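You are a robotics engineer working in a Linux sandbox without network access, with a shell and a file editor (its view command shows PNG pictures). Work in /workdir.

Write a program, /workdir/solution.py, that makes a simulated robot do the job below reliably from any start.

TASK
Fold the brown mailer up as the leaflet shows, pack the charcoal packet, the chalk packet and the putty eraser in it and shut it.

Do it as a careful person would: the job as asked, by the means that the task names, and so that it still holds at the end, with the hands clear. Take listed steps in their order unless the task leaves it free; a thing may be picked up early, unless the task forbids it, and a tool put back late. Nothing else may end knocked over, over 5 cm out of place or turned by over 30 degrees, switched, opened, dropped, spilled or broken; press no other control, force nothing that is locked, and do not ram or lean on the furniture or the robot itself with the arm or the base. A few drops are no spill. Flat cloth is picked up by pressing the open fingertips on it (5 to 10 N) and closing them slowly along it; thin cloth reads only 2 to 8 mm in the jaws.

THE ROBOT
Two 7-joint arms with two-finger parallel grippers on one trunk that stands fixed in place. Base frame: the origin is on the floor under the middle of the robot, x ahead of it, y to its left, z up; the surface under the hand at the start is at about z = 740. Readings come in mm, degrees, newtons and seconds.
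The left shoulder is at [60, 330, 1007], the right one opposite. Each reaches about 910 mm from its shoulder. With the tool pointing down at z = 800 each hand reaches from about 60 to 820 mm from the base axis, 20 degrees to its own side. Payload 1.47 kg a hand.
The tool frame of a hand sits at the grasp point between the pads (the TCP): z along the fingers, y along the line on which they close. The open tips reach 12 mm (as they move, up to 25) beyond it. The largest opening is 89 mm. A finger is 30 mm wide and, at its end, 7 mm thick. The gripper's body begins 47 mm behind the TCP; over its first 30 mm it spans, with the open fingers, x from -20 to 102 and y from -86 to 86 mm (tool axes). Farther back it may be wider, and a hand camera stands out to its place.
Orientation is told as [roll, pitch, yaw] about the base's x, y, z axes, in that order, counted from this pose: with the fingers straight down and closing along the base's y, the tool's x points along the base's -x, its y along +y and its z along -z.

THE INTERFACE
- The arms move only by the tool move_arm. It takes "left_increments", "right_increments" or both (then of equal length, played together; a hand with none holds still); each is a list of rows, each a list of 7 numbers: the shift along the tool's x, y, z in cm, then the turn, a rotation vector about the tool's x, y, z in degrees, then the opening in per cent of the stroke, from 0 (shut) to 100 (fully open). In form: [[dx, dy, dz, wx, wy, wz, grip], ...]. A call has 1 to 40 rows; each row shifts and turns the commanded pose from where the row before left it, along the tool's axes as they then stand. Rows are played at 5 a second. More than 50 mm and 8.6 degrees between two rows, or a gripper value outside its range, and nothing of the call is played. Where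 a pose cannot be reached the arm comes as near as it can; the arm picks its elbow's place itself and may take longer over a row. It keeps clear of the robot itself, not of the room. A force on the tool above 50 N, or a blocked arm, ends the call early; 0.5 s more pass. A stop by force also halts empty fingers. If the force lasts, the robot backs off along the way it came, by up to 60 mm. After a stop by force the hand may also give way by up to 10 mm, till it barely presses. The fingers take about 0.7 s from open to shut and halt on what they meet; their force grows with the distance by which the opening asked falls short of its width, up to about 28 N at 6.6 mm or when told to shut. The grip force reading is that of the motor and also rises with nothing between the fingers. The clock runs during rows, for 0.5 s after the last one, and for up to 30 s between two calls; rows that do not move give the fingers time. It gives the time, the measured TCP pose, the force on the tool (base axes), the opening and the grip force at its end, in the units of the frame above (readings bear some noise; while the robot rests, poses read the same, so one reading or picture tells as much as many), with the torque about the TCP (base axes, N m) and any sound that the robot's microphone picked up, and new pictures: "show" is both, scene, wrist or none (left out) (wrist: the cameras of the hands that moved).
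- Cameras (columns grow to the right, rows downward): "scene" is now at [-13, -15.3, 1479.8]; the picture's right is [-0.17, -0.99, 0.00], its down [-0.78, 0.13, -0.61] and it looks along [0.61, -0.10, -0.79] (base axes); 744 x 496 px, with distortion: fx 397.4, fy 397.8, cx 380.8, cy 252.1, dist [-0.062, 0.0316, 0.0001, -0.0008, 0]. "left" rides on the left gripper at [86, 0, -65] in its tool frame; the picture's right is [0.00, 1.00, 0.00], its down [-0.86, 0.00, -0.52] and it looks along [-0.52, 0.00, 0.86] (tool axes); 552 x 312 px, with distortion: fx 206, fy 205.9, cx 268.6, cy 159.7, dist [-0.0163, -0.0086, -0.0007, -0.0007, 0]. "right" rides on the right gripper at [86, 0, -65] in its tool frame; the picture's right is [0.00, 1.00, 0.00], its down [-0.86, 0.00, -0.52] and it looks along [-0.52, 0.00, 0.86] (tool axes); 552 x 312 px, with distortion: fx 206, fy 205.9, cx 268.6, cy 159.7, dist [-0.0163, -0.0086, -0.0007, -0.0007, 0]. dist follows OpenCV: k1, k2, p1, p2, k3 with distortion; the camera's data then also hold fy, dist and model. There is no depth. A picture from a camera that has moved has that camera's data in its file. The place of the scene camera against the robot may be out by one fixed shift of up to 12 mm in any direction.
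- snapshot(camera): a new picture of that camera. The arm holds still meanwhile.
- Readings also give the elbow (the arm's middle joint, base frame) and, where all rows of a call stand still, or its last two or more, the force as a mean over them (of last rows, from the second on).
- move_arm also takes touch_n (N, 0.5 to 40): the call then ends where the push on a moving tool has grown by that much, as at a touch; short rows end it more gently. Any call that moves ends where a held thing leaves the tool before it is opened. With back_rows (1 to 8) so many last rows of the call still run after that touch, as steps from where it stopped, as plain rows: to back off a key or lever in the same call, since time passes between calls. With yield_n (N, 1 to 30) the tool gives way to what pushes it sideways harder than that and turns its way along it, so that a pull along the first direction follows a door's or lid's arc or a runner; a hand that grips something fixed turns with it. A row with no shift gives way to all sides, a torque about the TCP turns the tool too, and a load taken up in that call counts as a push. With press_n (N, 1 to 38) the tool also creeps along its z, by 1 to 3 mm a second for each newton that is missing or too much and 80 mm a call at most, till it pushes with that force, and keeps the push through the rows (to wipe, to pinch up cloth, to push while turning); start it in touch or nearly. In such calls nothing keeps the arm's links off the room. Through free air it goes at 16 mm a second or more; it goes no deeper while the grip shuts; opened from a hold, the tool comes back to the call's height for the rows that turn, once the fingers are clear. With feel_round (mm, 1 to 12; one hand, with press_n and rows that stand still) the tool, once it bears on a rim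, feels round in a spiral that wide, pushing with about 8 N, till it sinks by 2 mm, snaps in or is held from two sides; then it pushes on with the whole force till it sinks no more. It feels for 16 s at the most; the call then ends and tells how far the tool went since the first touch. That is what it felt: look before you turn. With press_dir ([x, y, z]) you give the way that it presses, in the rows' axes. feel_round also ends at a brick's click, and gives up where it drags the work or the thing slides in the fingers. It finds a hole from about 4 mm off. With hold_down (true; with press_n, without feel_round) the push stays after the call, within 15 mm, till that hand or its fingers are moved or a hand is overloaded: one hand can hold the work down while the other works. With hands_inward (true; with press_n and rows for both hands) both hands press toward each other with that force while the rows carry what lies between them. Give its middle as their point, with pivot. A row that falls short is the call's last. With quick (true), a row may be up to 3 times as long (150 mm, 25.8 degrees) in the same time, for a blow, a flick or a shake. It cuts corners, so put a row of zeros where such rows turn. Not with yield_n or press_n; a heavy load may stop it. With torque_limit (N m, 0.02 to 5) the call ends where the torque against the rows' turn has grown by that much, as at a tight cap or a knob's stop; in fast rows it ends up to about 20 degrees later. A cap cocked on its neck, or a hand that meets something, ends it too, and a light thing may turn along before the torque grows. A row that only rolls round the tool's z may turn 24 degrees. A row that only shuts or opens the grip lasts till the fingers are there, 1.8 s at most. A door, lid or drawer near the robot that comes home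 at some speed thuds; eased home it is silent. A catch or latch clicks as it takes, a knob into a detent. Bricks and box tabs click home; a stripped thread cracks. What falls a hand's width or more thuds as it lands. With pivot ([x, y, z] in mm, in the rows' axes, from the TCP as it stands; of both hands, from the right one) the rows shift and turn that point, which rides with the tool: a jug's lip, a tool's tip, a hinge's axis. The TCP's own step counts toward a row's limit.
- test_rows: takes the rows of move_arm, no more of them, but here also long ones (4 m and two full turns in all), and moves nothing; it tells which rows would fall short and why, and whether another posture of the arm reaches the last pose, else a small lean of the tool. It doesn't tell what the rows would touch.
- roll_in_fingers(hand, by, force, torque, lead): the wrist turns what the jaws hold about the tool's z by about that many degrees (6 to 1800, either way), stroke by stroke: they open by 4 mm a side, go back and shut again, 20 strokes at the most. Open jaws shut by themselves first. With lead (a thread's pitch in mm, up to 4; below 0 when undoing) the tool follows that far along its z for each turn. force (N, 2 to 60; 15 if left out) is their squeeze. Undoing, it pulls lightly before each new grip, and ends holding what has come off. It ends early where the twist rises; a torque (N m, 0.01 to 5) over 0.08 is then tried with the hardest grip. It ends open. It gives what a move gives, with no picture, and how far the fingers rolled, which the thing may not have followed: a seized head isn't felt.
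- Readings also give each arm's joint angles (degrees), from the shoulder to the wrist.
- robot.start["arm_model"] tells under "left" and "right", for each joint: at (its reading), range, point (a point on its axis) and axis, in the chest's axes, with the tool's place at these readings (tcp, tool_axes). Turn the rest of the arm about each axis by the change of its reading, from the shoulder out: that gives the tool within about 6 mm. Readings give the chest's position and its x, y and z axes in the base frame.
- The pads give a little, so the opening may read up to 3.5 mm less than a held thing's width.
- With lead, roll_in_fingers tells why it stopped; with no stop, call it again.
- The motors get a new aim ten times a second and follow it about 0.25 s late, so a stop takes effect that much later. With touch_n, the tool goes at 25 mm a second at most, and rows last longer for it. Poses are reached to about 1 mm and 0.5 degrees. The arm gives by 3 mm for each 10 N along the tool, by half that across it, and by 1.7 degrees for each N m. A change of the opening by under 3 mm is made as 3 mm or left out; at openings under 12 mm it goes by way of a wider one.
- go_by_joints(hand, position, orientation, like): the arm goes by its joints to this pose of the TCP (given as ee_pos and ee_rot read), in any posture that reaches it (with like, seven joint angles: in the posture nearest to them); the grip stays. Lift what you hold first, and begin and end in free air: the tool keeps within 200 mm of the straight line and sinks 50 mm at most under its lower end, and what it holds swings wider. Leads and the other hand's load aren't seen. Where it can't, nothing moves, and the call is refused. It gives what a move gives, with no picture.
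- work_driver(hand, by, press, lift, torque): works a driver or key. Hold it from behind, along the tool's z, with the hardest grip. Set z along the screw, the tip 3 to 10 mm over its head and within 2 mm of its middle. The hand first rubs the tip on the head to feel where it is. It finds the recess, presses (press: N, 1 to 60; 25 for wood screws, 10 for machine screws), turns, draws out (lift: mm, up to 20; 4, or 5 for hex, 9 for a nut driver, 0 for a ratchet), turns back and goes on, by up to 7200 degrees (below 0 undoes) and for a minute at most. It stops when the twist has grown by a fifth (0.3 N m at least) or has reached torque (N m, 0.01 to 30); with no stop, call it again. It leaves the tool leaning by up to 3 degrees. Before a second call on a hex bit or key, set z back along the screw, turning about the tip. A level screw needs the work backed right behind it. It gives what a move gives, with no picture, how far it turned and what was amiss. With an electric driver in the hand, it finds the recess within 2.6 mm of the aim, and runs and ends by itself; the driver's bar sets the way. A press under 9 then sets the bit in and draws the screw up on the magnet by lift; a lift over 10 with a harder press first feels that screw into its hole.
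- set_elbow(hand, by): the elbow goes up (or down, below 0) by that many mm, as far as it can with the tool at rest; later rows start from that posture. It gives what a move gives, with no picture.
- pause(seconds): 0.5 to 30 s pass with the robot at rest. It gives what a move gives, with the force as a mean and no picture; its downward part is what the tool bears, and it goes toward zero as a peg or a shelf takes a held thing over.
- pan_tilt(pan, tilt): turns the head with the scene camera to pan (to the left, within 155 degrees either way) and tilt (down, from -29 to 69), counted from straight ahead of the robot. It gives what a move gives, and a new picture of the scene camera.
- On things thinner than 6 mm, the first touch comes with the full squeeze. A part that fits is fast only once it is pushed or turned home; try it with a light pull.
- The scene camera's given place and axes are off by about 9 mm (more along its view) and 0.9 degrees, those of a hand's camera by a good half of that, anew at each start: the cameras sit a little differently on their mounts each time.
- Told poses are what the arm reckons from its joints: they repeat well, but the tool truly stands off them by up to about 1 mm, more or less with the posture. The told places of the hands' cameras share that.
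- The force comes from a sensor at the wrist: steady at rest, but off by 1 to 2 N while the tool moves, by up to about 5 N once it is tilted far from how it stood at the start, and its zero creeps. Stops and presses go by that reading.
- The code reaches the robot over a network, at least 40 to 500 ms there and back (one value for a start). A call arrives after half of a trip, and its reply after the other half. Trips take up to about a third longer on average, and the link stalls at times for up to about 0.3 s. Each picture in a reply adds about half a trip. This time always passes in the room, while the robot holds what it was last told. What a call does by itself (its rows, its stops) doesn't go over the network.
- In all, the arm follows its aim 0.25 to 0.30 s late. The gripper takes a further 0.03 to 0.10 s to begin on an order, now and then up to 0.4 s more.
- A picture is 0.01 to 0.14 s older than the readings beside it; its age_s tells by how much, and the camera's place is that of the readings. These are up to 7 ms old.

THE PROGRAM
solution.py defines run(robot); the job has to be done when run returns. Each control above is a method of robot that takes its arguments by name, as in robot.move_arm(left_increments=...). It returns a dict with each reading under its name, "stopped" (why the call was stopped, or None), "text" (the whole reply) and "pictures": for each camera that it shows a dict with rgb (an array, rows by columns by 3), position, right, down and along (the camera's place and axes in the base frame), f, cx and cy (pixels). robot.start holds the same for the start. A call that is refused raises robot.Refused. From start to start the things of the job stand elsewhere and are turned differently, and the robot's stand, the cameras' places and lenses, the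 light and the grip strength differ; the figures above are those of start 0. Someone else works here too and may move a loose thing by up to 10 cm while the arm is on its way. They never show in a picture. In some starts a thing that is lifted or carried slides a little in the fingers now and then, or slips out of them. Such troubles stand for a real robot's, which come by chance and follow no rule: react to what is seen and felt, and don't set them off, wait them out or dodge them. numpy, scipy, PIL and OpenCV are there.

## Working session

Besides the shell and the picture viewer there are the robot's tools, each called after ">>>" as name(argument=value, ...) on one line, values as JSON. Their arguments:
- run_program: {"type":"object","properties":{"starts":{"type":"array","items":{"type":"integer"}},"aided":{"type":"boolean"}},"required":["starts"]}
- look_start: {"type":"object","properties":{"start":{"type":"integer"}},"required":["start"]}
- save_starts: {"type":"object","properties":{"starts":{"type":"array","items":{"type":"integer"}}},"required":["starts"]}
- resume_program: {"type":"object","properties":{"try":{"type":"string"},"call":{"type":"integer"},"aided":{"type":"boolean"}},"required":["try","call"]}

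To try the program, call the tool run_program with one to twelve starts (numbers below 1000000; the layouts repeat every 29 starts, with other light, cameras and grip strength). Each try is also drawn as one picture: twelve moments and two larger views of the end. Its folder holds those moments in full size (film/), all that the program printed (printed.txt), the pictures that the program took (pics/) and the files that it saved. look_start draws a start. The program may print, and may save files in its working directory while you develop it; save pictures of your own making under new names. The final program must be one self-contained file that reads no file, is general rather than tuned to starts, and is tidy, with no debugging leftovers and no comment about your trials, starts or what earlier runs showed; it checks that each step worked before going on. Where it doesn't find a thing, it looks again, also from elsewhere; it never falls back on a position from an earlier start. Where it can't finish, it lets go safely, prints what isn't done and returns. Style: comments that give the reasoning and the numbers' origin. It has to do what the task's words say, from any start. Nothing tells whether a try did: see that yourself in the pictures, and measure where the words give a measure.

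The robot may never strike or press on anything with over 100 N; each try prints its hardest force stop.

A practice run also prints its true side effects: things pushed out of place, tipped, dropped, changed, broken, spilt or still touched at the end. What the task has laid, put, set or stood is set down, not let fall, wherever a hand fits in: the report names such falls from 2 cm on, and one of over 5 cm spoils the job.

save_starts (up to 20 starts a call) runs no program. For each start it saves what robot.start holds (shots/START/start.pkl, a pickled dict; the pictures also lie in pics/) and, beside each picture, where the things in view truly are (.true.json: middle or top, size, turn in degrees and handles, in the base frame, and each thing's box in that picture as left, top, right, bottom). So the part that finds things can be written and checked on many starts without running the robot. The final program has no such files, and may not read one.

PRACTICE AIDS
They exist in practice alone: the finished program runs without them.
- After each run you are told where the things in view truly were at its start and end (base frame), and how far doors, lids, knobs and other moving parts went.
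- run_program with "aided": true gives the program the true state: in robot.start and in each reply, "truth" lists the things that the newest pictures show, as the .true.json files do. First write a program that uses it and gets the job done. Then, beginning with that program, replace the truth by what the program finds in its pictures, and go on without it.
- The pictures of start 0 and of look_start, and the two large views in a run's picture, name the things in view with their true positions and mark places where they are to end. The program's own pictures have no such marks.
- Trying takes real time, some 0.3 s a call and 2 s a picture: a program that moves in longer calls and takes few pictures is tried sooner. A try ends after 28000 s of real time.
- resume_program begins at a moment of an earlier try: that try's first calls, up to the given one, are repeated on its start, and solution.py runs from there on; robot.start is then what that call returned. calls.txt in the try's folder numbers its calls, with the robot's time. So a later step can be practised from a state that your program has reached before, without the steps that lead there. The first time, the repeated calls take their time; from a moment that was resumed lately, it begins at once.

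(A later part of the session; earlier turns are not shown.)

```bash
cd /workdir && ls runs | tail -20 && cat runs/089_start86/printed.txt && tail -40 runs/089_start86/calls.txt
```

```text
086_start7
087_start17
087_start21
087_start28
087_start33
087_start36
087_start7
088_start21
089_start108
089_start133
089_start145
089_start170
089_start207
089_start241
089_start277
089_start316
089_start350
089_start392
089_start65
089_start86
Trouble with the left end: stopped in row 7 (right hand): the force on the tool passed its limit at 82 N (the readings are from after the stop); the commanded pose is now the measured one.
Trouble with the left end: a pose was out of reach.
Trouble with the left end: the mailer is not where or as it should be.
Not done: the left end, packing the chalk packet, packing the putty eraser, packing the charcoal packet, the tuck, the left wing, the right wing, shutting the lid.
273 551.6 s move_arm
274 552.6 s go_by_joints
275 552.8 s test_rows
276 555.3 s move_arm
277 555.4 s snapshot
278 555.7 s snapshot
279 555.9 s snapshot
280 559.4 s move_arm
281 561.0 s move_arm
282 563.7 s go_by_joints
283 563.9 s test_rows
284 566.0 s move_arm
285 571.5 s move_arm
286 574.0 s move_arm
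287 574.2 s snapshot
288 574.4 s snapshot
289 574.7 s snapshot
290 579.2 s move_arm
291 585.7 s move_arm
292 587.2 s move_arm
293 589.5 s move_arm
294 591.5 s move_arm
295 593.9 s move_arm
296 595.8 s move_arm
297 596.9 s go_by_joints
298 597.0 s test_rows
299 599.5 s move_arm
300 599.6 s snapshot
301 599.9 s snapshot
302 600.2 s snapshot
303 600.7 s snapshot
304 601.0 s snapshot
305 601.3 s snapshot
306 601.8 s snapshot
307 602.0 s snapshot
308 602.3 s snapshot
309 605.0 s move_arm
310 606.5 s move_arm
311 608.0 s move_arm
312 608.9 s move_arm
```

```bash
cd /workdir && ls -la src && wc -l src/* && cat src/0_head.py
```

```text
total 104
drwxr-xr-x 2 agent agent  4096 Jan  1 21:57 .
drwxr-xr-x 8 agent agent  4096 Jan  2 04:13 ..
-rw-r--r-- 1 agent agent  1817 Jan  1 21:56 0_head.py
-rw-r--r-- 1 agent agent  4825 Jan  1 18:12 1_mailer.py
-rw-r--r-- 1 agent agent 10502 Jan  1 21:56 2_vision.py
-rw-r--r-- 1 agent agent 15032 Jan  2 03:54 3_arms.py
-rw-r--r-- 1 agent agent 10970 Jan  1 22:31 4_survey.py
-rw-r--r-- 1 agent agent 15312 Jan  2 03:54 5_fold.py
-rw-r--r-- 1 agent agent 16214 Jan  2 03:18 6_pack.py
-rw-r--r-- 1 agent agent  5634 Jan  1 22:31 7_shut.py
-rw-r--r-- 1 agent agent  1438 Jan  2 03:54 8_run.py
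   73 src/0_head.py
  113 src/1_mailer.py
  206 src/2_vision.py
  307 src/3_arms.py
  213 src/4_survey.py
  335 src/5_fold.py
  336 src/6_pack.py
  127 src/7_shut.py
   36 src/8_run.py
 1746 total
"""Fold the brown mailer up, pack the three goods in it and shut it.

Lengths are in mm, angles in degrees, forces in N.

Most places are given in the mailer's frame: the origin lies on the table under
the middle of the base panel, u runs to the right, v toward the lid and w up.
Strokes are written for the right hand and the right half of the mailer, and
are mirrored (side = -1) for the left.
"""
import re
from collections import namedtuple
from contextlib import suppress
from functools import partial

import cv2
import numpy as np
from scipy.optimize import minimize
from scipy.spatial.transform import Rotation

RIGHT, LEFT = 1, -1
UP = np.array([0., 0., 1.])


class Trouble(Exception):
    """A step did not work out."""


# ------------------------------------------------------------------ rotations

def skew(a):
    return np.array([[0, -a[2], a[1]], [a[2], 0, -a[0]], [-a[1], a[0], 0]])


def turn(axis, degrees):
    k = skew(np.divide(axis, np.linalg.norm(axis)))
    a = np.radians(degrees)
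    return np.eye(3) + np.sin(a) * k + (1 - np.cos(a)) * k @ k


def rx(degrees):
    return turn((1, 0, 0), degrees)


def ry(degrees):
    return turn((0, 1, 0), degrees)


def rz(degrees):
    return turn((0, 0, 1), degrees)


def rotation_vector(matrix):
    return Rotation.from_matrix(matrix).as_rotvec(degrees=True)


def wrap(degrees, period=360):
    return (degrees + period / 2) % period - period / 2


# The tool's axes at roll = pitch = yaw = 0.
TOOL_DOWN = np.diag([-1., 1., -1.])


def down(camera):
    """The tool pointing down, with its camera toward this azimuth."""
    return rz(camera + 180) @ TOOL_DOWN


def lean(azimuth, degrees, camera):
    """As down(camera), with the gripper's body then tipped toward the azimuth."""
    return turn(rz(azimuth)[:, 1], degrees) @ down(camera)
```

```bash
cd /workdir && cat src/1_mailer.py src/3_arms.py
```

```text
# ----------------------------------------------------------------- the mailer

CARD = 3.0        # thickness of the card; the creases run in its middle plane
HALF_DEPTH = 51.5  # from the middle of the base to the front and back creases

Panel = namedtuple('Panel', 'parent hinge axis outline')


def rectangle(u0, u1, v0, v1):
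    return [(u0, v0), (u1, v0), (u1, v1), (u0, v1)]


def cut_pattern():
    """The flat blank, measured in hand-camera pictures. Panels that come in
    pairs are named (name, side). A crease's angle is 0 when flat, 90 when folded."""
    panels = {
        'base': Panel(None, None, None, rectangle(-93.2, 93.2, -51.5, 51.5)),
        'front': Panel('base', (0, -51.5), (-1, 0, 0), rectangle(-89.9, 89.9, -124.3, -51.5)),
        'back': Panel('base', (0, 51.5), (1, 0, 0), rectangle(-89.9, 89.9, 51.5, 124.5)),
        'lid': Panel('back', (0, 124.5), (1, 0, 0), rectangle(-82, 82, 124.5, 224)),
        'tuck': Panel('lid', (0, 224), (1, 0, 0),
                      [(-78, 224), (78, 224), (78, 276), (64, 291), (-64, 291), (-78, 276)])}
    ear = [(89.9, 54.8), (138, 54.8), (138, 107), (114, 122.6), (89.9, 122.6)]
    wing = [(82, 128.8), (103, 132.7), (118, 141), (133, 154), (147, 171), (147, 196), (82, 217)]
    for side in (RIGHT, LEFT):
        for name, parent, hinge, outline in (
                ('back ear', 'back', 89.9, ear),
                ('front ear', 'front', 89.9, [(u, -v) for u, v in ear]),
                ('wing', 'lid', 82, wing),
                ('outer', 'base', 93.2, rectangle(93.2, 166.3, -53.2, 53.2)),
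                ('top', ('outer', side), 166.3, rectangle(166.3, 173, -49.7, 49.7)),
                ('inner', ('top', side), 173,
                 [(173, -49.7), (243.6, -46), (243.6, 46), (173, 49.7)])):
            panels[name, side] = Panel(parent, (side * hinge, 0), (0, -side, 0),
                                       [(side * u, v) for u, v in outline])
    return panels


PANELS = cut_pattern()


def panel_frames(angles):
    """For each panel, the turn and shift from the flat blank to where it is folded."""
    frames = {'base': (np.eye(3), np.zeros(3))}
    for name, panel in PANELS.items():
        if panel.parent:
            rot, shift = frames[panel.parent]
            if angles.get(name):
                fold = turn(panel.axis, angles[name])
                hinge = np.array([*panel.hinge, CARD / 2])
                rot, shift = rot @ fold, shift + rot @ (hinge - fold @ hinge)
            frames[name] = rot, shift
    return frames


def on(angles, name, u, v, w=0.):
    """Where the point (u, v, w) of the flat blank gets to with that panel.
    w = 0 is the face that lay on the table, the outside of the box."""
    rot, shift = panel_frames(angles)[name]
    return rot @ (u, v, w) + shift


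class Mailer:
    """What is known of the mailer: its place, its heading and its creases' angles."""

    def __init__(self, origin, yaw, angles=None):
        self.origin, self.yaw = np.array(origin, float), yaw
        self.angles = dict(angles or {})

    def copy(self):
        return Mailer(self.origin, self.yaw, self.angles)

    def to_base(self, points):
        return self.origin + np.asarray(points, float) @ rz(self.yaw).T

    def from_base(self, points):
        return (np.asarray(points, float) - self.origin) @ rz(self.yaw)

    def frames(self):
        """The panels' turns and shifts into the robot's base frame, stacked."""
        rots, shifts = zip(*panel_frames(self.angles).values())
        return rz(self.yaw) @ np.array(rots), self.to_base(shifts)

    def faces(self):
        """The corners of both faces of every panel, in the base frame."""
        return [np.array([(u, v, w) for u, v in panel.outline]) @ rot.T + shift
                for panel, rot, shift in zip(PANELS.values(), *self.frames())
                for w in (0, CARD)]


def edge_samples():
    """Points every 7 mm along the panels' edges: panel number, place, direction."""
    numbers, places, directions = [], [], []
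    for number, panel in enumerate(PANELS.values()):
        corners = np.array([(u, v, 0.) for u, v in panel.outline])
        for a, b in zip(corners, np.roll(corners, -1, 0)):
            length = np.linalg.norm(b - a)
            # Corners are blurred in a picture, so the last 5 mm are left out.
            for along in np.arange(5, length - 4.9, 7):
                numbers.append(number)
                places.append(a + (b - a) * along / length)
                directions.append((b - a) / length)
    return np.array(numbers), np.array(places), np.array(directions)


EDGE_PANEL, EDGE_PLACE, EDGE_DIRECTION = edge_samples()


def edge_points(mailer, which, places):
    rots, shifts = mailer.frames()
    return np.einsum('nij,nj->ni', rots[EDGE_PANEL[which]], places) + shifts[EDGE_PANEL[which]]


# ------------------------------------------------------------------- the arms

Pose = namedtuple('Pose', 'position axes opening')  # of the TCP, in the base frame
WIDE = 88.9  # the largest opening


def tip_reach(opening):
    """How far the fingertips lie beyond the TCP. The fingers swing on links of
    55 mm, which gives the stated 12 mm when open and 25 mm at most."""
    return np.sqrt(55 ** 2 - (opening / 2 - 9) ** 2) - 29.9


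class Chain:
    """One arm's joints (in radians), to choose a posture before a stroke.

    The last joint cannot turn past 175 degrees, and most strokes run close to
    that stop. So the elbow has to be placed for the whole stroke beforehand."""

    def __init__(self, start, name, side):
        model = start['arm_model'][name]
        chest, middle = np.array(start['chest axes']).T, np.array(start['chest position'])
        self.side = side
        self.zero, self.limits = np.radians(model['at']), np.radians(model['range'])
        self.points = np.array(model['point']) @ chest.T + middle
        self.axes = np.array(model['axis']) @ chest.T
        self.axes /= np.linalg.norm(self.axes, axis=1, keepdims=True)
        self.skews = np.array([skew(axis) for axis in self.axes])
        self.tcp, self.tool = chest @ model['tcp'] + middle, chest @ np.array(model['tool_axes']).T

    def forward(self, joints):
        """The tool's place and axes, and each joint's place and axis."""
        change = (joints - self.zero)[:, None, None]
        turns = np.eye(3) + np.sin(change) * self.skews + (1 - np.cos(change)) * self.skews @ self.skews
        rot, shift, points, axes = np.eye(3), np.zeros(3), np.empty((7, 3)), np.empty((7, 3))
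        for i in range(7):
            points[i], axes[i] = rot @ self.points[i] + shift, rot @ self.axes[i]
            rot = rot @ turns[i]
            shift = points[i] - rot @ self.points[i]
        return rot @ self.tcp + shift, rot @ self.tool, points, axes

    def solve(self, pose, joints):
        """The joints for a pose, by the shortest way from those given (or None)."""
        for _ in range(30):
            position, tool, points, axes = self.forward(joints)
            # 300 mm count as one radian.
            miss = np.r_[(pose.position - position) / 300, np.radians(rotation_vector(pose.axes @ tool.T))]
            if np.abs(miss).max() < 2e-3:
                return joints
            slopes = np.vstack([np.cross(axes, position - points).T / 300, axes.T])
            step = slopes.T @ np.linalg.solve(slopes @ slopes.T + 1e-3 * np.eye(6), miss)
            joints = joints + step * min(1, 0.5 / np.abs(step).max())
        return None

    def strain(self, joints):
        """Least with the elbow raised and 45 degrees outward, where it hides nothing
        and meets nothing, the joints far from their stops, and shoulder and wrist bent."""
        _, _, points, _ = self.forward(joints)
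        line = points[4] - points[0]
        line /= np.linalg.norm(line)
        elbow, up = points[3] - points[0], UP - line * line[2]
        swivel = np.degrees(np.arctan2(elbow @ np.cross(line, up) * self.side, elbow @ up))
        room = np.degrees(np.minimum(joints - self.limits[:, 0], self.limits[:, 1] - joints))
        shoulder, wrist = np.degrees(joints[[1, 5]])
        return (((swivel - 45) / 25) ** 2 + (np.maximum(35 - room, 0) ** 2).sum() / 200
                + (max(20 - shoulder, 0) / 20) ** 2 + (max(25 - wrist, 0) / 20) ** 2
                + 100 * (room.min() < 1))

    def postures(self, path, now):
        """Costs and postures for the path's first pose, the easiest for the whole path first."""
        seeds = np.random.default_rng(0).uniform((-110, 15, -120, 50, -120, 30, -175),
                                                 (110, 90, 120, 140, 120, 130, 175), (60, 7))
        found = []
        for seed in np.radians(seeds):
            first = self.solve(path[0], seed)
            if first is None:
                continue
            first = np.radians(wrap(np.degrees(first)))
            if any(np.abs(first - other).max() < 0.15 for _, other in found):
                continue
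            joints, worst = first, self.strain(first)
            for pose in path[1:]:
                joints = self.solve(pose, joints) if worst < 100 else None
                if joints is None:
                    worst += 50
                    break
                worst = max(worst, self.strain(joints))
            found.append((worst + 0.05 * np.abs(first - now).sum(), first))
        found.sort(key=lambda entry: entry[0])
        return [(cost, np.degrees(joints)) for cost, joints in found if cost < found[0][0] + 12]


class Hand:
    """One hand. It takes places in the mailer's frame, mirrored if it is the left."""

    def __init__(self, cell, side):
        self.cell, self.side = cell, side
        self.name = 'right' if side == RIGHT else 'left'
        self.mirror = np.array([side, 1., 1.])
        self.chain = Chain(cell.robot.start, self.name, side)
        self.aim = self.measured()  # the commanded pose, from which the next rows count

    def reading(self, name):
        return np.array(self.cell.reply[f'{self.name}_{name}'], float)

    def measured(self):
        axes = Rotation.from_euler('xyz', self.reading('ee_rot'), degrees=True).as_matrix()
        return Pose(self.reading('ee_pos'), axes @ TOOL_DOWN, float(self.reading('grip_width')))

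    def sync(self):
        """Count from where the tool is, after it has been pushed off its aim."""
        self.aim = self.measured()._replace(opening=self.aim.opening)

    def pose(self, tip, axes, opening=0., point=(0, 0, 0), frame=None):
        """The pose that brings a point of the fingers (in the tool's axes, from
        the middle between the tips) to the place tip."""
        frame = frame or self.cell.mailer
        flip = np.array([1, self.side, 1])  # keeps the mirrored axes right-handed
        axes = rz(frame.yaw) @ (self.mirror[:, None] * axes * flip)
        lever = np.multiply(point, flip) + (0, 0, tip_reach(opening))
        return Pose(frame.to_base(self.mirror * tip) - axes @ lever, axes, opening)

    def tip(self):
        position, axes, opening = self.measured()
        return self.mirror * self.cell.mailer.from_base(position + axes[:, 2] * tip_reach(opening))

    def dark_parts(self):
        """The corners of a wedge round each finger with its links, and round
        the camera with its strut, in the base frame."""
        position, axes, opening = self.measured()
        tip = tip_reach(opening)
        fingers = [[(x, side * (opening / 2 + y), z) for x in (-15, 15)
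                    for y, z in ((0, tip), (8, tip), (0, -45), (46, -30), (46, -45))] for side in (1, -1)]
        camera = [(x, y, z) for y in (-16, 16)
                  for x, z in ((30, -125), (30, -100), (78, -58), (106, -70), (96, -98))]
        return [position + np.array(part) @ axes.T for part in (*fingers, camera)]

    def force(self):
        return self.mirror * (self.reading('contact_force') @ rz(self.cell.mailer.yaw))

    def shifted(self, shift, pose=None):
        pose = pose or self.aim
        return pose._replace(position=pose.position + rz(self.cell.mailer.yaw) @ (self.mirror * shift))

    def counts(self, way, step, degrees=8):
        """How many rows each leg of the way needs."""
        return [int(np.ceil(max(1, np.linalg.norm(b.position - a.position) / step - 1e-6,
                                np.linalg.norm(rotation_vector(a.axes.T @ b.axes)) / degrees - 1e-6)))
                for a, b in zip([self.aim, *way], way)]

    def rows(self, way, counts):
        rows = []
        for a, b, count in zip([self.aim, *way], way, counts):
            spin = rotation_vector(a.axes.T @ b.axes) / count
            for i in range(count):
                axes = a.axes @ Rotation.from_rotvec(spin * i, degrees=True).as_matrix()
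                opening = a.opening + (b.opening - a.opening) * (i + 1) / count
                rows.append([float(x) for x in (*(b.position - a.position) @ axes / count / 10, *spin,
                                                np.clip(opening / WIDE * 100, 0, 100))])
        return rows

    def go(self, *way, step=30, **options):
        """Straight lines through the poses, at 5 * step mm a second."""
        return self.cell.move({self: way}, step, **options)

    def grip(self, opening):
        """Set the fingers; the two further rows give them time."""
        self.go(*[self.aim._replace(opening=opening)] * 3)
        return float(self.reading('grip_width'))

    def press(self, newtons):
        """Push straight down and keep pushing. Sideways strain would later drag
        the card along, so the aim gives way to it (the arm yields 0.7 mm per N)."""
        options = dict(press_n=newtons, hold_down=True, press_dir=(-UP @ self.aim.axes).tolist())
        self.go(*[self.aim] * 6, **options)
        for _ in range(2):
            sideways = self.force() * (1, 1, 0)
            if np.linalg.norm(sideways) > 2.5:
                self.go(*[self.shifted(0.7 * sideways)] * 4, **options)

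    def release(self):
        """End a push. Under 30 N the aim lies up to 20 mm below the tool, hence the long way up."""
        self.go(self.shifted((0, 0, 35)), step=10)
        self.sync()

    def resting(self, axes, opening):
        """Room to turn the hand any way: beside the mailer, and so high that a swing
        by the joints, which may sink by 50 mm, clears the raised lid (240) and the leaflet (265)."""
        x, y, z = self.cell.mailer.origin
        tip = np.array([np.clip(x - 40, 380, 440), y - 260 * self.side, z + 320])
        return Pose(tip - axes[:, 2] * tip_reach(opening), axes, opening)

    def withdraw(self, *shifts):
        """Leave the card by these shifts from where the hand is, then go to rest."""
        self.sync()
        if shifts:
            self.go(*map(self.shifted, shifts), step=20, exact=False)
        self.go(self.resting(self.aim.axes, self.aim.opening), step=45, exact=False)

    def let_go(self):
        """Get free of whatever the hand presses or pinches: open, and back out along the fingers."""
        for _ in range(3):
            if self.reading('grip_force') > 3 and self.reading('grip_width') > 1.5:
                self.grip(min(self.reading('grip_width') + 15, WIDE))
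        if self.force()[2] > 8:
            self.release()
        self.sync()
        if self.tip()[0] < 230 or self.tip()[2] < 150:
            behind = self.aim.position - 110 * self.aim.axes[:, 2]
            self.go(self.aim._replace(position=behind), step=15, exact=False)
        self.withdraw()

    def postures(self, path):
        return self.chain.postures(path, np.radians(self.reading('joint angles')))

    def effort(self, path):
        return min([cost for cost, _ in self.postures(path)], default=np.inf)

    def swing(self, pose, path=()):
        """Go to a pose in free air by the joints, in a posture that suits the path after it."""
        if abs(pose.opening - self.aim.opening) > 1:
            self.grip(pose.opening)
        turn_angles = Rotation.from_matrix(pose.axes @ TOOL_DOWN).as_euler('xyz', degrees=True)
        for _, joints in self.postures([pose, *path])[:5]:
            try:
                self.cell.call('go_by_joints', hand=self.name, position=pose.position.tolist(),
                               orientation=turn_angles.tolist(), like=joints.tolist())
            except Trouble:
                continue
            self.sync()
            if not path or self.gets_through(path):
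                return
        raise Trouble(f'the {self.name} arm finds no posture for its next stroke')

    def gets_through(self, path):
        rows = {f'{self.name}_increments': self.rows(path, [1] * len(path))}
        return 'every row is in reach' in self.cell.ask('test_rows', **rows)['text']

    def prepare(self, *path):
        """Turn the resting hand for a stroke through these poses."""
        self.swing(self.resting(path[0].axes, path[0].opening), path)


class Cell:
    """The robot, its latest readings, and what it knows of its cameras and the mailer."""

    def __init__(self, robot):
        self.robot, self.reply = robot, robot.start
        self.hands = {side: Hand(self, side) for side in (RIGHT, LEFT)}
        self.errors = {camera: np.zeros(6) for camera in ('scene', 'right', 'left')}
        self.mailer = None
        self.room = None
        self.clicks = 0

    def ask(self, control, **arguments):
        try:
            return getattr(self.robot, control)(**arguments)
        except self.robot.Refused as refusal:
            raise Trouble(f'{control} was refused: {refusal}') from refusal

    def call(self, control, **arguments):
        """Use a control that gives new readings."""
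        self.reply = self.ask(control, **arguments)
        self.clicks += bool(re.search(r'heard:.*click', self.reply['text']))
        return self.reply

    def wait(self, seconds):
        self.call('pause', seconds=seconds)

    def let_go(self):
        for hand in self.hands.values():
            with suppress(Trouble):
                hand.let_go()

    def view(self, camera):
        return View(self.ask('snapshot', camera=camera)['pictures'][camera], self.errors[camera])

    def move(self, ways, step=30, exact=True, holding=False, **options):
        """Move one hand, or both in step. exact: the poses have to be reached.
        holding: a good is carried, so that its loss ends the move."""
        while True:
            counts = np.max([hand.counts(way, step) for hand, way in ways.items()], axis=0)
            rows = {hand: hand.rows(way, counts) for hand, way in ways.items()}
            for first in range(0, counts.sum(), 40):  # a call takes 40 rows
                reply = self.call('move_arm', **options, **{
                    f'{hand.name}_increments': rows[hand][first:first + 40] for hand in ways})
                stop, short = reply['stopped'] or '', 'out of reach' in reply['text']
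                if stop or short:
                    break
            row = re.search(r'stopped in row (\d+)', reply['text'])
            done = min(first + (int(row[1]) if row else 40), counts.sum())
            for hand, way in ways.items():
                hand.aim = way[-1]._replace(opening=rows[hand][done - 1][6] / 100 * WIDE)
                if stop or short or 'press_n' in options:
                    hand.sync()
            if 'left the tool' not in stop:
                break
            if holding:
                raise Trouble('it has slipped out of the fingers')
            # Card that springs off a finger ends a call as a lost thing does: go on.
            leg = np.searchsorted(np.cumsum(counts), done)
            ways = {hand: way[leg:] for hand, way in ways.items()}
        if stop and 'as was asked' not in stop:  # a touch that was asked for is no trouble
            raise Trouble(stop)
        if short and exact:
            raise Trouble('a pose was out of reach')
```

```bash
cd /workdir && cat src/5_fold.py src/8_run.py
```

```text
# ---------------------------------------------------------- folding the box up
#
# A crease springs back to about 0.6 of the angle it was bent to, and a little
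# less far if it is held there. So each is bent well past square, and held.

WALLS = {'front': 2, 'back': 2}  # how unsure the two long walls are once they stand
UPRIGHT_LID = {'lid': 4}


def holding(hand, spot, axes, opening=0.):
    """The poses over, near and on a spot (u, v) at which the hand holds the card down."""
    corner = abs(axes[2, 0]) * 12 + abs(axes[2, 1]) * (opening / 2 + 5)  # how far it hangs below the tip
    return [hand.pose((*spot, CARD + corner + height), axes, opening) for height in (110, 25, 1)]


def hold(hand, poses, newtons):
    hand.go(*poses)
    hand.press(newtons)
    if hand.force()[2] < newtons / 2:
        raise Trouble(f'the {hand.name} hand does not bear on the card')


def check_wall(cell, wall):
    """A long wall should rest near 78 degrees; the ears draw it upright later."""
    gauge(cell, wall, (78, 45, 15))
    look(cell, {'front': 8, 'back': 8})
    if cell.mailer.angles[wall] < 62:
        raise Trouble(f'the {wall} wall does not stay up')


def raise_front_edge(cell, worker, holder, back_hold):
    """Nothing gets under card that lies flat. So one pad is pushed against the front
    wall's edge and lifts it by friction, until the crease keeps a gap of 14 mm or more."""
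    def pad(v, w):
        return worker.pose((30, v, w), rx(4) @ down(0), WIDE, (0, WIDE / 2, 0))

    # Bent by 11 mm, finger and arm push with about 10 N.
    for push in (11, 13, 9, 15, 11):
        worker.go(pad(-135, 120), pad(-135, 50))
        holder.go(back_hold()[0])
        look(cell, {'front': 8})
        worker.go(pad(-133, 6), pad(-132, 3), step=10)
        worker.go(pad(-132, -4), step=1.5, touch_n=2)
        floor = min(worker.tip()[2] - 3.6, 2)  # the tips' middle is 3.1 mm above the pad's corner
        hold(holder, back_hold()[1:], 32)
        radius = 72.8 - push
        arc = [pad(-HALF_DEPTH - (radius - 0.08 * a) * np.cos(np.radians(a)),
                   floor + (radius - 0.08 * a) * np.sin(np.radians(a)) + 0.08 * a) for a in range(0, 51, 5)]
        worker.go(pad(-130, floor), *arc, step=4)
        worker.sync()
        worker.go(worker.shifted((0, -45, 0)))
        worker.sync()
        cell.mailer.angles['front'] = 15
        look(cell, {'front': 15})
        if cell.mailer.angles['front'] > 11:
            return
        holder.release()
    raise Trouble('the front wall does not come off the table')


def fold_front_wall(cell):
    worker, holder = cell.hands[RIGHT], cell.hands[LEFT]

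    def back_hold():
        return holding(holder, (-26, 80), lean(15, 40, 180))

    def base_hold():
        return holding(holder, (-10, 34), lean(20, 45, 180))

    def finger(tip, tilt=30):
        """Close to the robot, the tilted wrist would meet the trunk. It then swings out to the
        right as well, in the finger's own plane, with the finger's lower corner as high as before."""
        aside = np.interp(cell.mailer.origin[0], (345, 385), (24, 0)) * np.interp(tilt, (8, 30), (0, 1))
        return worker.pose(tip, rx(tilt) @ ry(aside) @ down(0), 0, (0, -6, 13 * np.tan(np.radians(aside))))

    def under():
        return [finger((30, -135, 30)), finger((30, -130, 8)), finger((30, -108, 8))]

    def rocked(angle):
        hinge = np.array([0, HALF_DEPTH, CARD / 2])
        return finger(hinge + rx(-angle) @ (on({'front': 35}, 'front', 30, -106.5) - hinge), 30 - angle / 3)

    def folded(angle):
        return finger(on({'front': angle}, 'front', 30, -106.5), np.interp(angle, (20, 130), (30, 8)))

    holder.prepare(*back_hold(), *base_hold())
    worker.prepare(finger((30, -90, 120), 4), finger((30, -90, 5), 4),
                   *under(), rocked(45), folded(30), folded(132))
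    if cell.mailer.angles.get('back', 0) < 11:
        raise_front_edge(cell, worker, holder, back_hold)
        worker.go(worker.pose((30, -90, 110), rx(15) @ down(0), WIDE), finger((30, -135, 110), 15), step=15)
        # With the back wall held, lifting the front wall rocks the base up. That bends the
        # back crease, so that the tuck later stands off the table and a finger gets under it.
        worker.go(*under(), step=15)
        worker.go(*map(rocked, range(0, 46, 5)), *map(rocked, range(40, 4, -5)), finger((30, -140, 30)), step=10)
        holder.release()
        cell.mailer.angles.update(front=22, back=17)
    hold(holder, base_hold(), 25)
    look(cell, {'front': 10, 'back': 10})
    if cell.mailer.angles['back'] < 11:
        raise Trouble('the back crease has not taken a bend')
    # Past 132 degrees the ears would jam on the side flaps; the arm gives by the other 4.
    worker.go(*under(), step=15)
    worker.go(*map(folded, range(32, 137, 8)), step=8)
    cell.wait(25)
    worker.go(*map(folded, range(128, 50, -12)), step=12)
    worker.go(worker.shifted((0, -15, 60)), worker.shifted((100, 0, 140)))
    check_wall(cell, 'front')
    holder.release()
    holder.withdraw((80, 0, 100))
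    worker.withdraw()


def fold_back_wall(cell):
    """A finger goes under the tuck from the left and swings it over, with the lid and the back wall."""
    worker, holder = cell.hands[LEFT], cell.hands[RIGHT]

    def flap_hold():
        """The lid outweighs the base and rocks it up, so it takes two fingers, one near
        each edge of the side flap (98 mm wide), to lay the base flat."""
        return holding(holder, (190, 3), lean(0, 20, 0), 60)

    def under():
        return [worker.pose(tip, lean(0, 55, 180)) for tip in ((150, 255, 130), (110, 255, 16), (62, 255, 16))]

    def folded(angle, u=58):
        """As the tuck comes over toward the robot, the wrist trails behind, clear of the shoulder."""
        azimuth = np.interp(angle, (70, 130), (0, 25))
        return worker.pose(on({'back': angle}, 'tuck', u, 248, -8), lean(azimuth, 55, azimuth + 180))

    holder.prepare(*flap_hold())
    worker.prepare(*under(), *map(folded, (50, 80, 110, 140)))
    hold(holder, flap_hold(), 28)
    look(cell, {'front': 2, 'back': 4})
    worker.go(*under(), step=20)
    worker.go(*map(folded, range(13, 139, 5)), step=20)
    cell.wait(25)
    # A little further out, or the finger's link would rub on the tuck and drag it back.
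    worker.go(*(folded(angle, 63) for angle in range(130, 69, -10)), step=25)
    worker.withdraw((120, 0, 0))
    check_wall(cell, 'back')
    holder.release()
    holder.withdraw((0, 0, 60))


def make_room(cell):
    """With the lid off the table, the mailer can go where both arms reach best."""
    outline = outline_of(cell.mailer)
    behind = [(u, v) for u in range(-200, 201, 40) for v in (90, 150, 210)]  # for the hands at the lid
    target = cell.room.best_place((445, 120), outline, [*outline, *behind], [(-90, -140)])
    slide(cell, target, 200, WALLS)


def fold_ears(cell, side):
    """The shut fingers come from outside the wall and sweep each ear round to 140 degrees.
    Their places are u and the distance in from the wall. The back ear goes first,
    since its stroke would push a folded front ear out again."""
    hand = cell.hands[side]
    for wall, height, axes, way_in, sweep, way_out in (
            ('back', 27, rx(20) @ ry(45) @ down(-60), [(200, 0, 120), (185, -32, 20), (128, -30, 0)],
             [(126, -10), (122, 12), (108, 30), (85, 36), (68, 32)],
             [(85, 36, 0), (110, 32, 0), (165, 32, 20), (200, 32, 100)]),
            ('front', 45, ry(10) @ down(0), [(150, -30, 100), (130, -25, 0)],
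             [(128, -8), (126, 15), (115, 30), (95, 36), (72, 29)],
             [(90, 34, 0), (115, 34, 0), (150, 34, 30), (170, 34, 100)])):

        def at(u, inward, lift=0):
            v = (HALF_DEPTH + height) * (1 if wall == 'back' else -1)
            return hand.pose(on(cell.mailer.angles, wall, u, v, CARD / 2 + inward) + UP * lift, axes)

        hand.prepare(*(at(*place) for place in way_in + sweep))
        hand.go(at(*way_in[0]))
        look(cell, WALLS)
        hand.go(*(at(*place) for place in way_in))
        hand.go(*(at(*place) for place in sweep), step=10)
        cell.wait(8)
        hand.go(*(at(*place) for place in way_out), step=12)
        hand.withdraw()
        heading = cell.mailer.yaw
        if gauge(cell, (wall + ' ear', side), (82, 40, 0)) < 82:
            raise Trouble(f'the {hand.name} {wall} ear does not stay folded')
        if abs(cell.mailer.yaw - heading) > 6:  # a box that is well held turns by 1 degree
            raise Trouble(f'the box has given way instead of the {hand.name} {wall} ear')


def pinch_ears(cell, hand):
    """Take both folded ears of one side between the pads and push them down. That
    draws the long walls upright, by one degree for each mm, and holds the box.

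    The walls have to end just short of square, or the inner side wall lands on
    them. The back wall shows its angle well; the front wall is 4 degrees ahead of it."""
    def at(u, w, opening):
        """Leaning clear of the wing. At v = 1.5, w = 25 the pads cover 5 mm of each ear's tip."""
        return hand.pose((u, 1.5, w), rx(14) @ down(-90), opening)

    hand.prepare(at(110, 150, 36), at(95, 25, 36), at(90, 5, 0))
    hand.go(at(110, 150, 36))
    cell.mailer.angles.update(front=70, back=70)  # pushing the ears has splayed the walls
    look(cell, WALLS)
    hand.go(at(96, 100, 36), at(96, 25, 36), step=15)
    hand.go(at(90, 25, 12), at(90, 25, 0), at(90, 25, 0), step=3)
    if not 1 < hand.grip(0) < 8:
        raise Trouble('the fingers have missed the ears')
    for _ in range(5):
        back = cell.mailer.angles['back']
        drop = min(84.5 - back, 10)
        if drop < 1.5:
            if cell.mailer.angles['front'] < back - 5:
                raise Trouble('the front ear has slipped out of the fingers')
            return
        goal = hand.tip()[2] - drop
        for _ in range(5):  # the arm gives under the load
            if hand.tip()[2] > goal + 0.5 and hand.force()[2] < 30:
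                hand.go(hand.shifted((0, 0, goal - hand.tip()[2])), step=3)
        # The pads keep the angle by friction; left under load, the ears would creep on.
        hand.go(hand.shifted((0, 0, 0.3 * max(hand.force()[2] - 3, 0))), step=3)
        cell.mailer.angles.update(back=back + drop, front=back + drop + 4)
        look(cell, {'front': 2, 'back': 6})
    raise Trouble('the ears do not draw the long walls upright')


def astride(hand, w, opening, shift=0.):
    """Astride a side wall, the outer pad on its outer face at u = 94.7. The double wall is 9.2 thick."""
    return hand.pose((94.7 + shift - max(opening, 9.2) / 2, 2, w), rx(15) @ down(-90), opening)


def flatten_wall_top(hand, shift=0.):
    """Ease the pinch on a side wall and press its top flat with the palm. The palm
    meets it with the fingertips at w = 17; aiming 7 mm lower gives about 25 N."""
    eased, pressed = astride(hand, 23, 9.5, shift), astride(hand, 10, 9.5, shift)
    hand.go(*[eased] * 4, pressed, pressed, step=2)
    hand.go(eased, astride(hand, 23, 24, shift), step=3)


def fold_side_wall(cell, side):
    """Stand the outer wall up and roll the inner one over the ears, until its tab clicks
    into the base. The other hand has hold of the box."""
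    hand, holder = cell.hands[side], cell.hands[-side]

    def flap(outer, top, inner, along):
        return on({('outer', 1): outer, ('top', 1): top, ('inner', 1): inner}, ('inner', 1), 173 + along, 2)

    def finger(tip):
        return hand.pose(tip, rx(15) @ ry(45) @ down(-90), 0, (0, 6, 0))

    def rolled(angle, along, tilt, outside):
        """One pad on the inner wall, which has turned by this angle; the other at u = outside."""
        top = min(angle - 10, 90)  # the narrow top has to fold first, or the tab lands beside its slot
        tip = flap(90, top, angle - top, along)
        opening = max(0, (outside - tip[0]) / np.cos(np.radians(tilt)))
        return hand.pose(tip, rx(15) @ ry(tilt) @ down(-90), opening, (0, opening / 2, 0))

    def raising():
        return [finger(flap(outer, 4, 4, along)) for outer, along in ((40, 52), (60, 50), (80, 33), (90, 25))]

    def rolling():
        return [rolled(*place) for place in (
            (6, 25, 45, 126), (30, 25, 45, 113), (50, 25, 45, 103), (65, 26, 42, 97), (80, 28, 38, 96),
            (100, 33, 28, 96), (120, 40, 18, 96), (135, 46, 10, 96), (150, 50, 3, 96), (160, 54, 0, 96))]

    hand.prepare(finger((280, 0, 100)), finger((222, 0, 48)), *raising(), *rolling()[::3], astride(hand, 12, 10))
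    # The holder lifts the whole box, so that a finger can get under the flap.
    holder.go(holder.shifted((0, 0, 70)), step=10)
    hand.go(finger((280, 0, 100)), finger((275, 0, 48)), finger((222, 0, 48)), step=15)
    holder.go(holder.shifted((0, 0, -70)), step=8)
    cell.mailer.angles.update({('outer', side): 17, ('top', side): 9, ('inner', side): 8})
    look(cell, {**WALLS, ('outer', side): 5, ('inner', side): 5})
    hand.go(*raising(), step=10)
    hand.go(*rolling(), step=4)
    # Squeezed, the tab scrapes along the base up to its slot. Eased, it drops in; pressed, it catches.
    for shift in (0, 1, -1, 2):
        clicks = cell.clicks
        hand.go(*(astride(hand, 23, opening, shift) for opening in (20, 12, 0, 0)), step=2)
        flatten_wall_top(hand, shift)
        if cell.clicks > clicks:
            break
    else:
        raise Trouble(f'the {hand.name} side wall does not lock')
    cell.mailer.angles.update({('outer', side): 90, ('top', side): 85, ('inner', side): 95,
                               ('front ear', side): 90, ('back ear', side): 90, 'front': 90, 'back': 89})


def fold_left_ears(cell):
    holder = cell.hands[RIGHT]

    def base_hold():
        return holding(holder, (30, 0), lean(0, 35, 180))

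    holder.prepare(*base_hold())
    holder.go(holder.shifted((60, 0, 20), base_hold()[0]))
    look(cell, WALLS)
    hold(holder, base_hold(), 30)
    fold_ears(cell, LEFT)
    holder.release()
    holder.withdraw((40, 0, 60), (120, 0, 150))


def pinch_side_wall(cell, hand, v, w, tilt):
    """Hold the box by a finished side wall, with the fingertips at (v, w), leaning forward."""
    axes = rx(tilt) @ down(-90)

    def at(back, opening):
        return hand.pose((90.3, v, w) - axes[:, 2] * back, axes, opening)

    hand.prepare(at(200 - w, 24), at(0, 0))
    hand.go(at(200 - w, 24))
    look(cell, UPRIGHT_LID)
    hand.go(at(200 - w, 24), at(0, 24), step=15)
    if not 6 < hand.grip(0) < 13:
        raise Trouble(f'the {hand.name} hand has missed the side wall')


def leave_wall(hand):
    hand.grip(24)
    hand.withdraw((0, -20, 110 - hand.tip()[2]), (120, -20, 170 - hand.tip()[2]))  # before the wing


def fold_right_end(cell):
    pinch_ears(cell, cell.hands[LEFT])
    fold_ears(cell, RIGHT)
    fold_side_wall(cell, RIGHT)
    for hand in cell.hands.values():
        leave_wall(hand)
    cell.mailer.angles.update({('front ear', LEFT): 82, ('back ear', LEFT): 82})


def fold_left_end(cell):
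    pinch_side_wall(cell, cell.hands[RIGHT], 2, 23, 15)
    fold_side_wall(cell, LEFT)
    # Only now are the long walls quite upright, so that the ears no longer hold the right top up.
    flatten_wall_top(cell.hands[RIGHT])
    for hand in cell.hands.values():
        leave_wall(hand)


# -------------------------------------------------------------------- the job

# Each step begins and ends with both hands free, and may be done a second time.
STEPS = (('laying the blank square', survey),
         ('the front wall', fold_front_wall),
         ('the back wall', fold_back_wall),
         ('making room', make_room),
         ('the left ears', fold_left_ears),
         ('the right end', fold_right_end),
         ('the left end', fold_left_end),
         *((f'packing the {good.name}', partial(pack_good, good=good)) for good in GOODS),
         ('the tuck', fold_tuck),
         ('the left wing', partial(fold_wing, side=LEFT)),
         ('the right wing', partial(fold_wing, side=RIGHT)),
         ('shutting the lid', shut_lid))


def accomplish(cell, what, step):
    for _ in range(3):
        try:
            step(cell)
            return True
        except (Trouble, ValueError, cv2.error) as trouble:  # the last two: a picture with nothing to fit
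            print(f'Trouble with {what}: {trouble}.')
            if cell.room:  # before that, no hand has come near anything
                cell.let_go()
    return False


def run(robot):
    cell = Cell(robot)
    for number, (what, step) in enumerate(STEPS):
        if not accomplish(cell, what, step):
            print(f'Not done: {", ".join(what for what, _ in STEPS[number:])}.')
            return
    print('The mailer is folded, packed and shut.')
```

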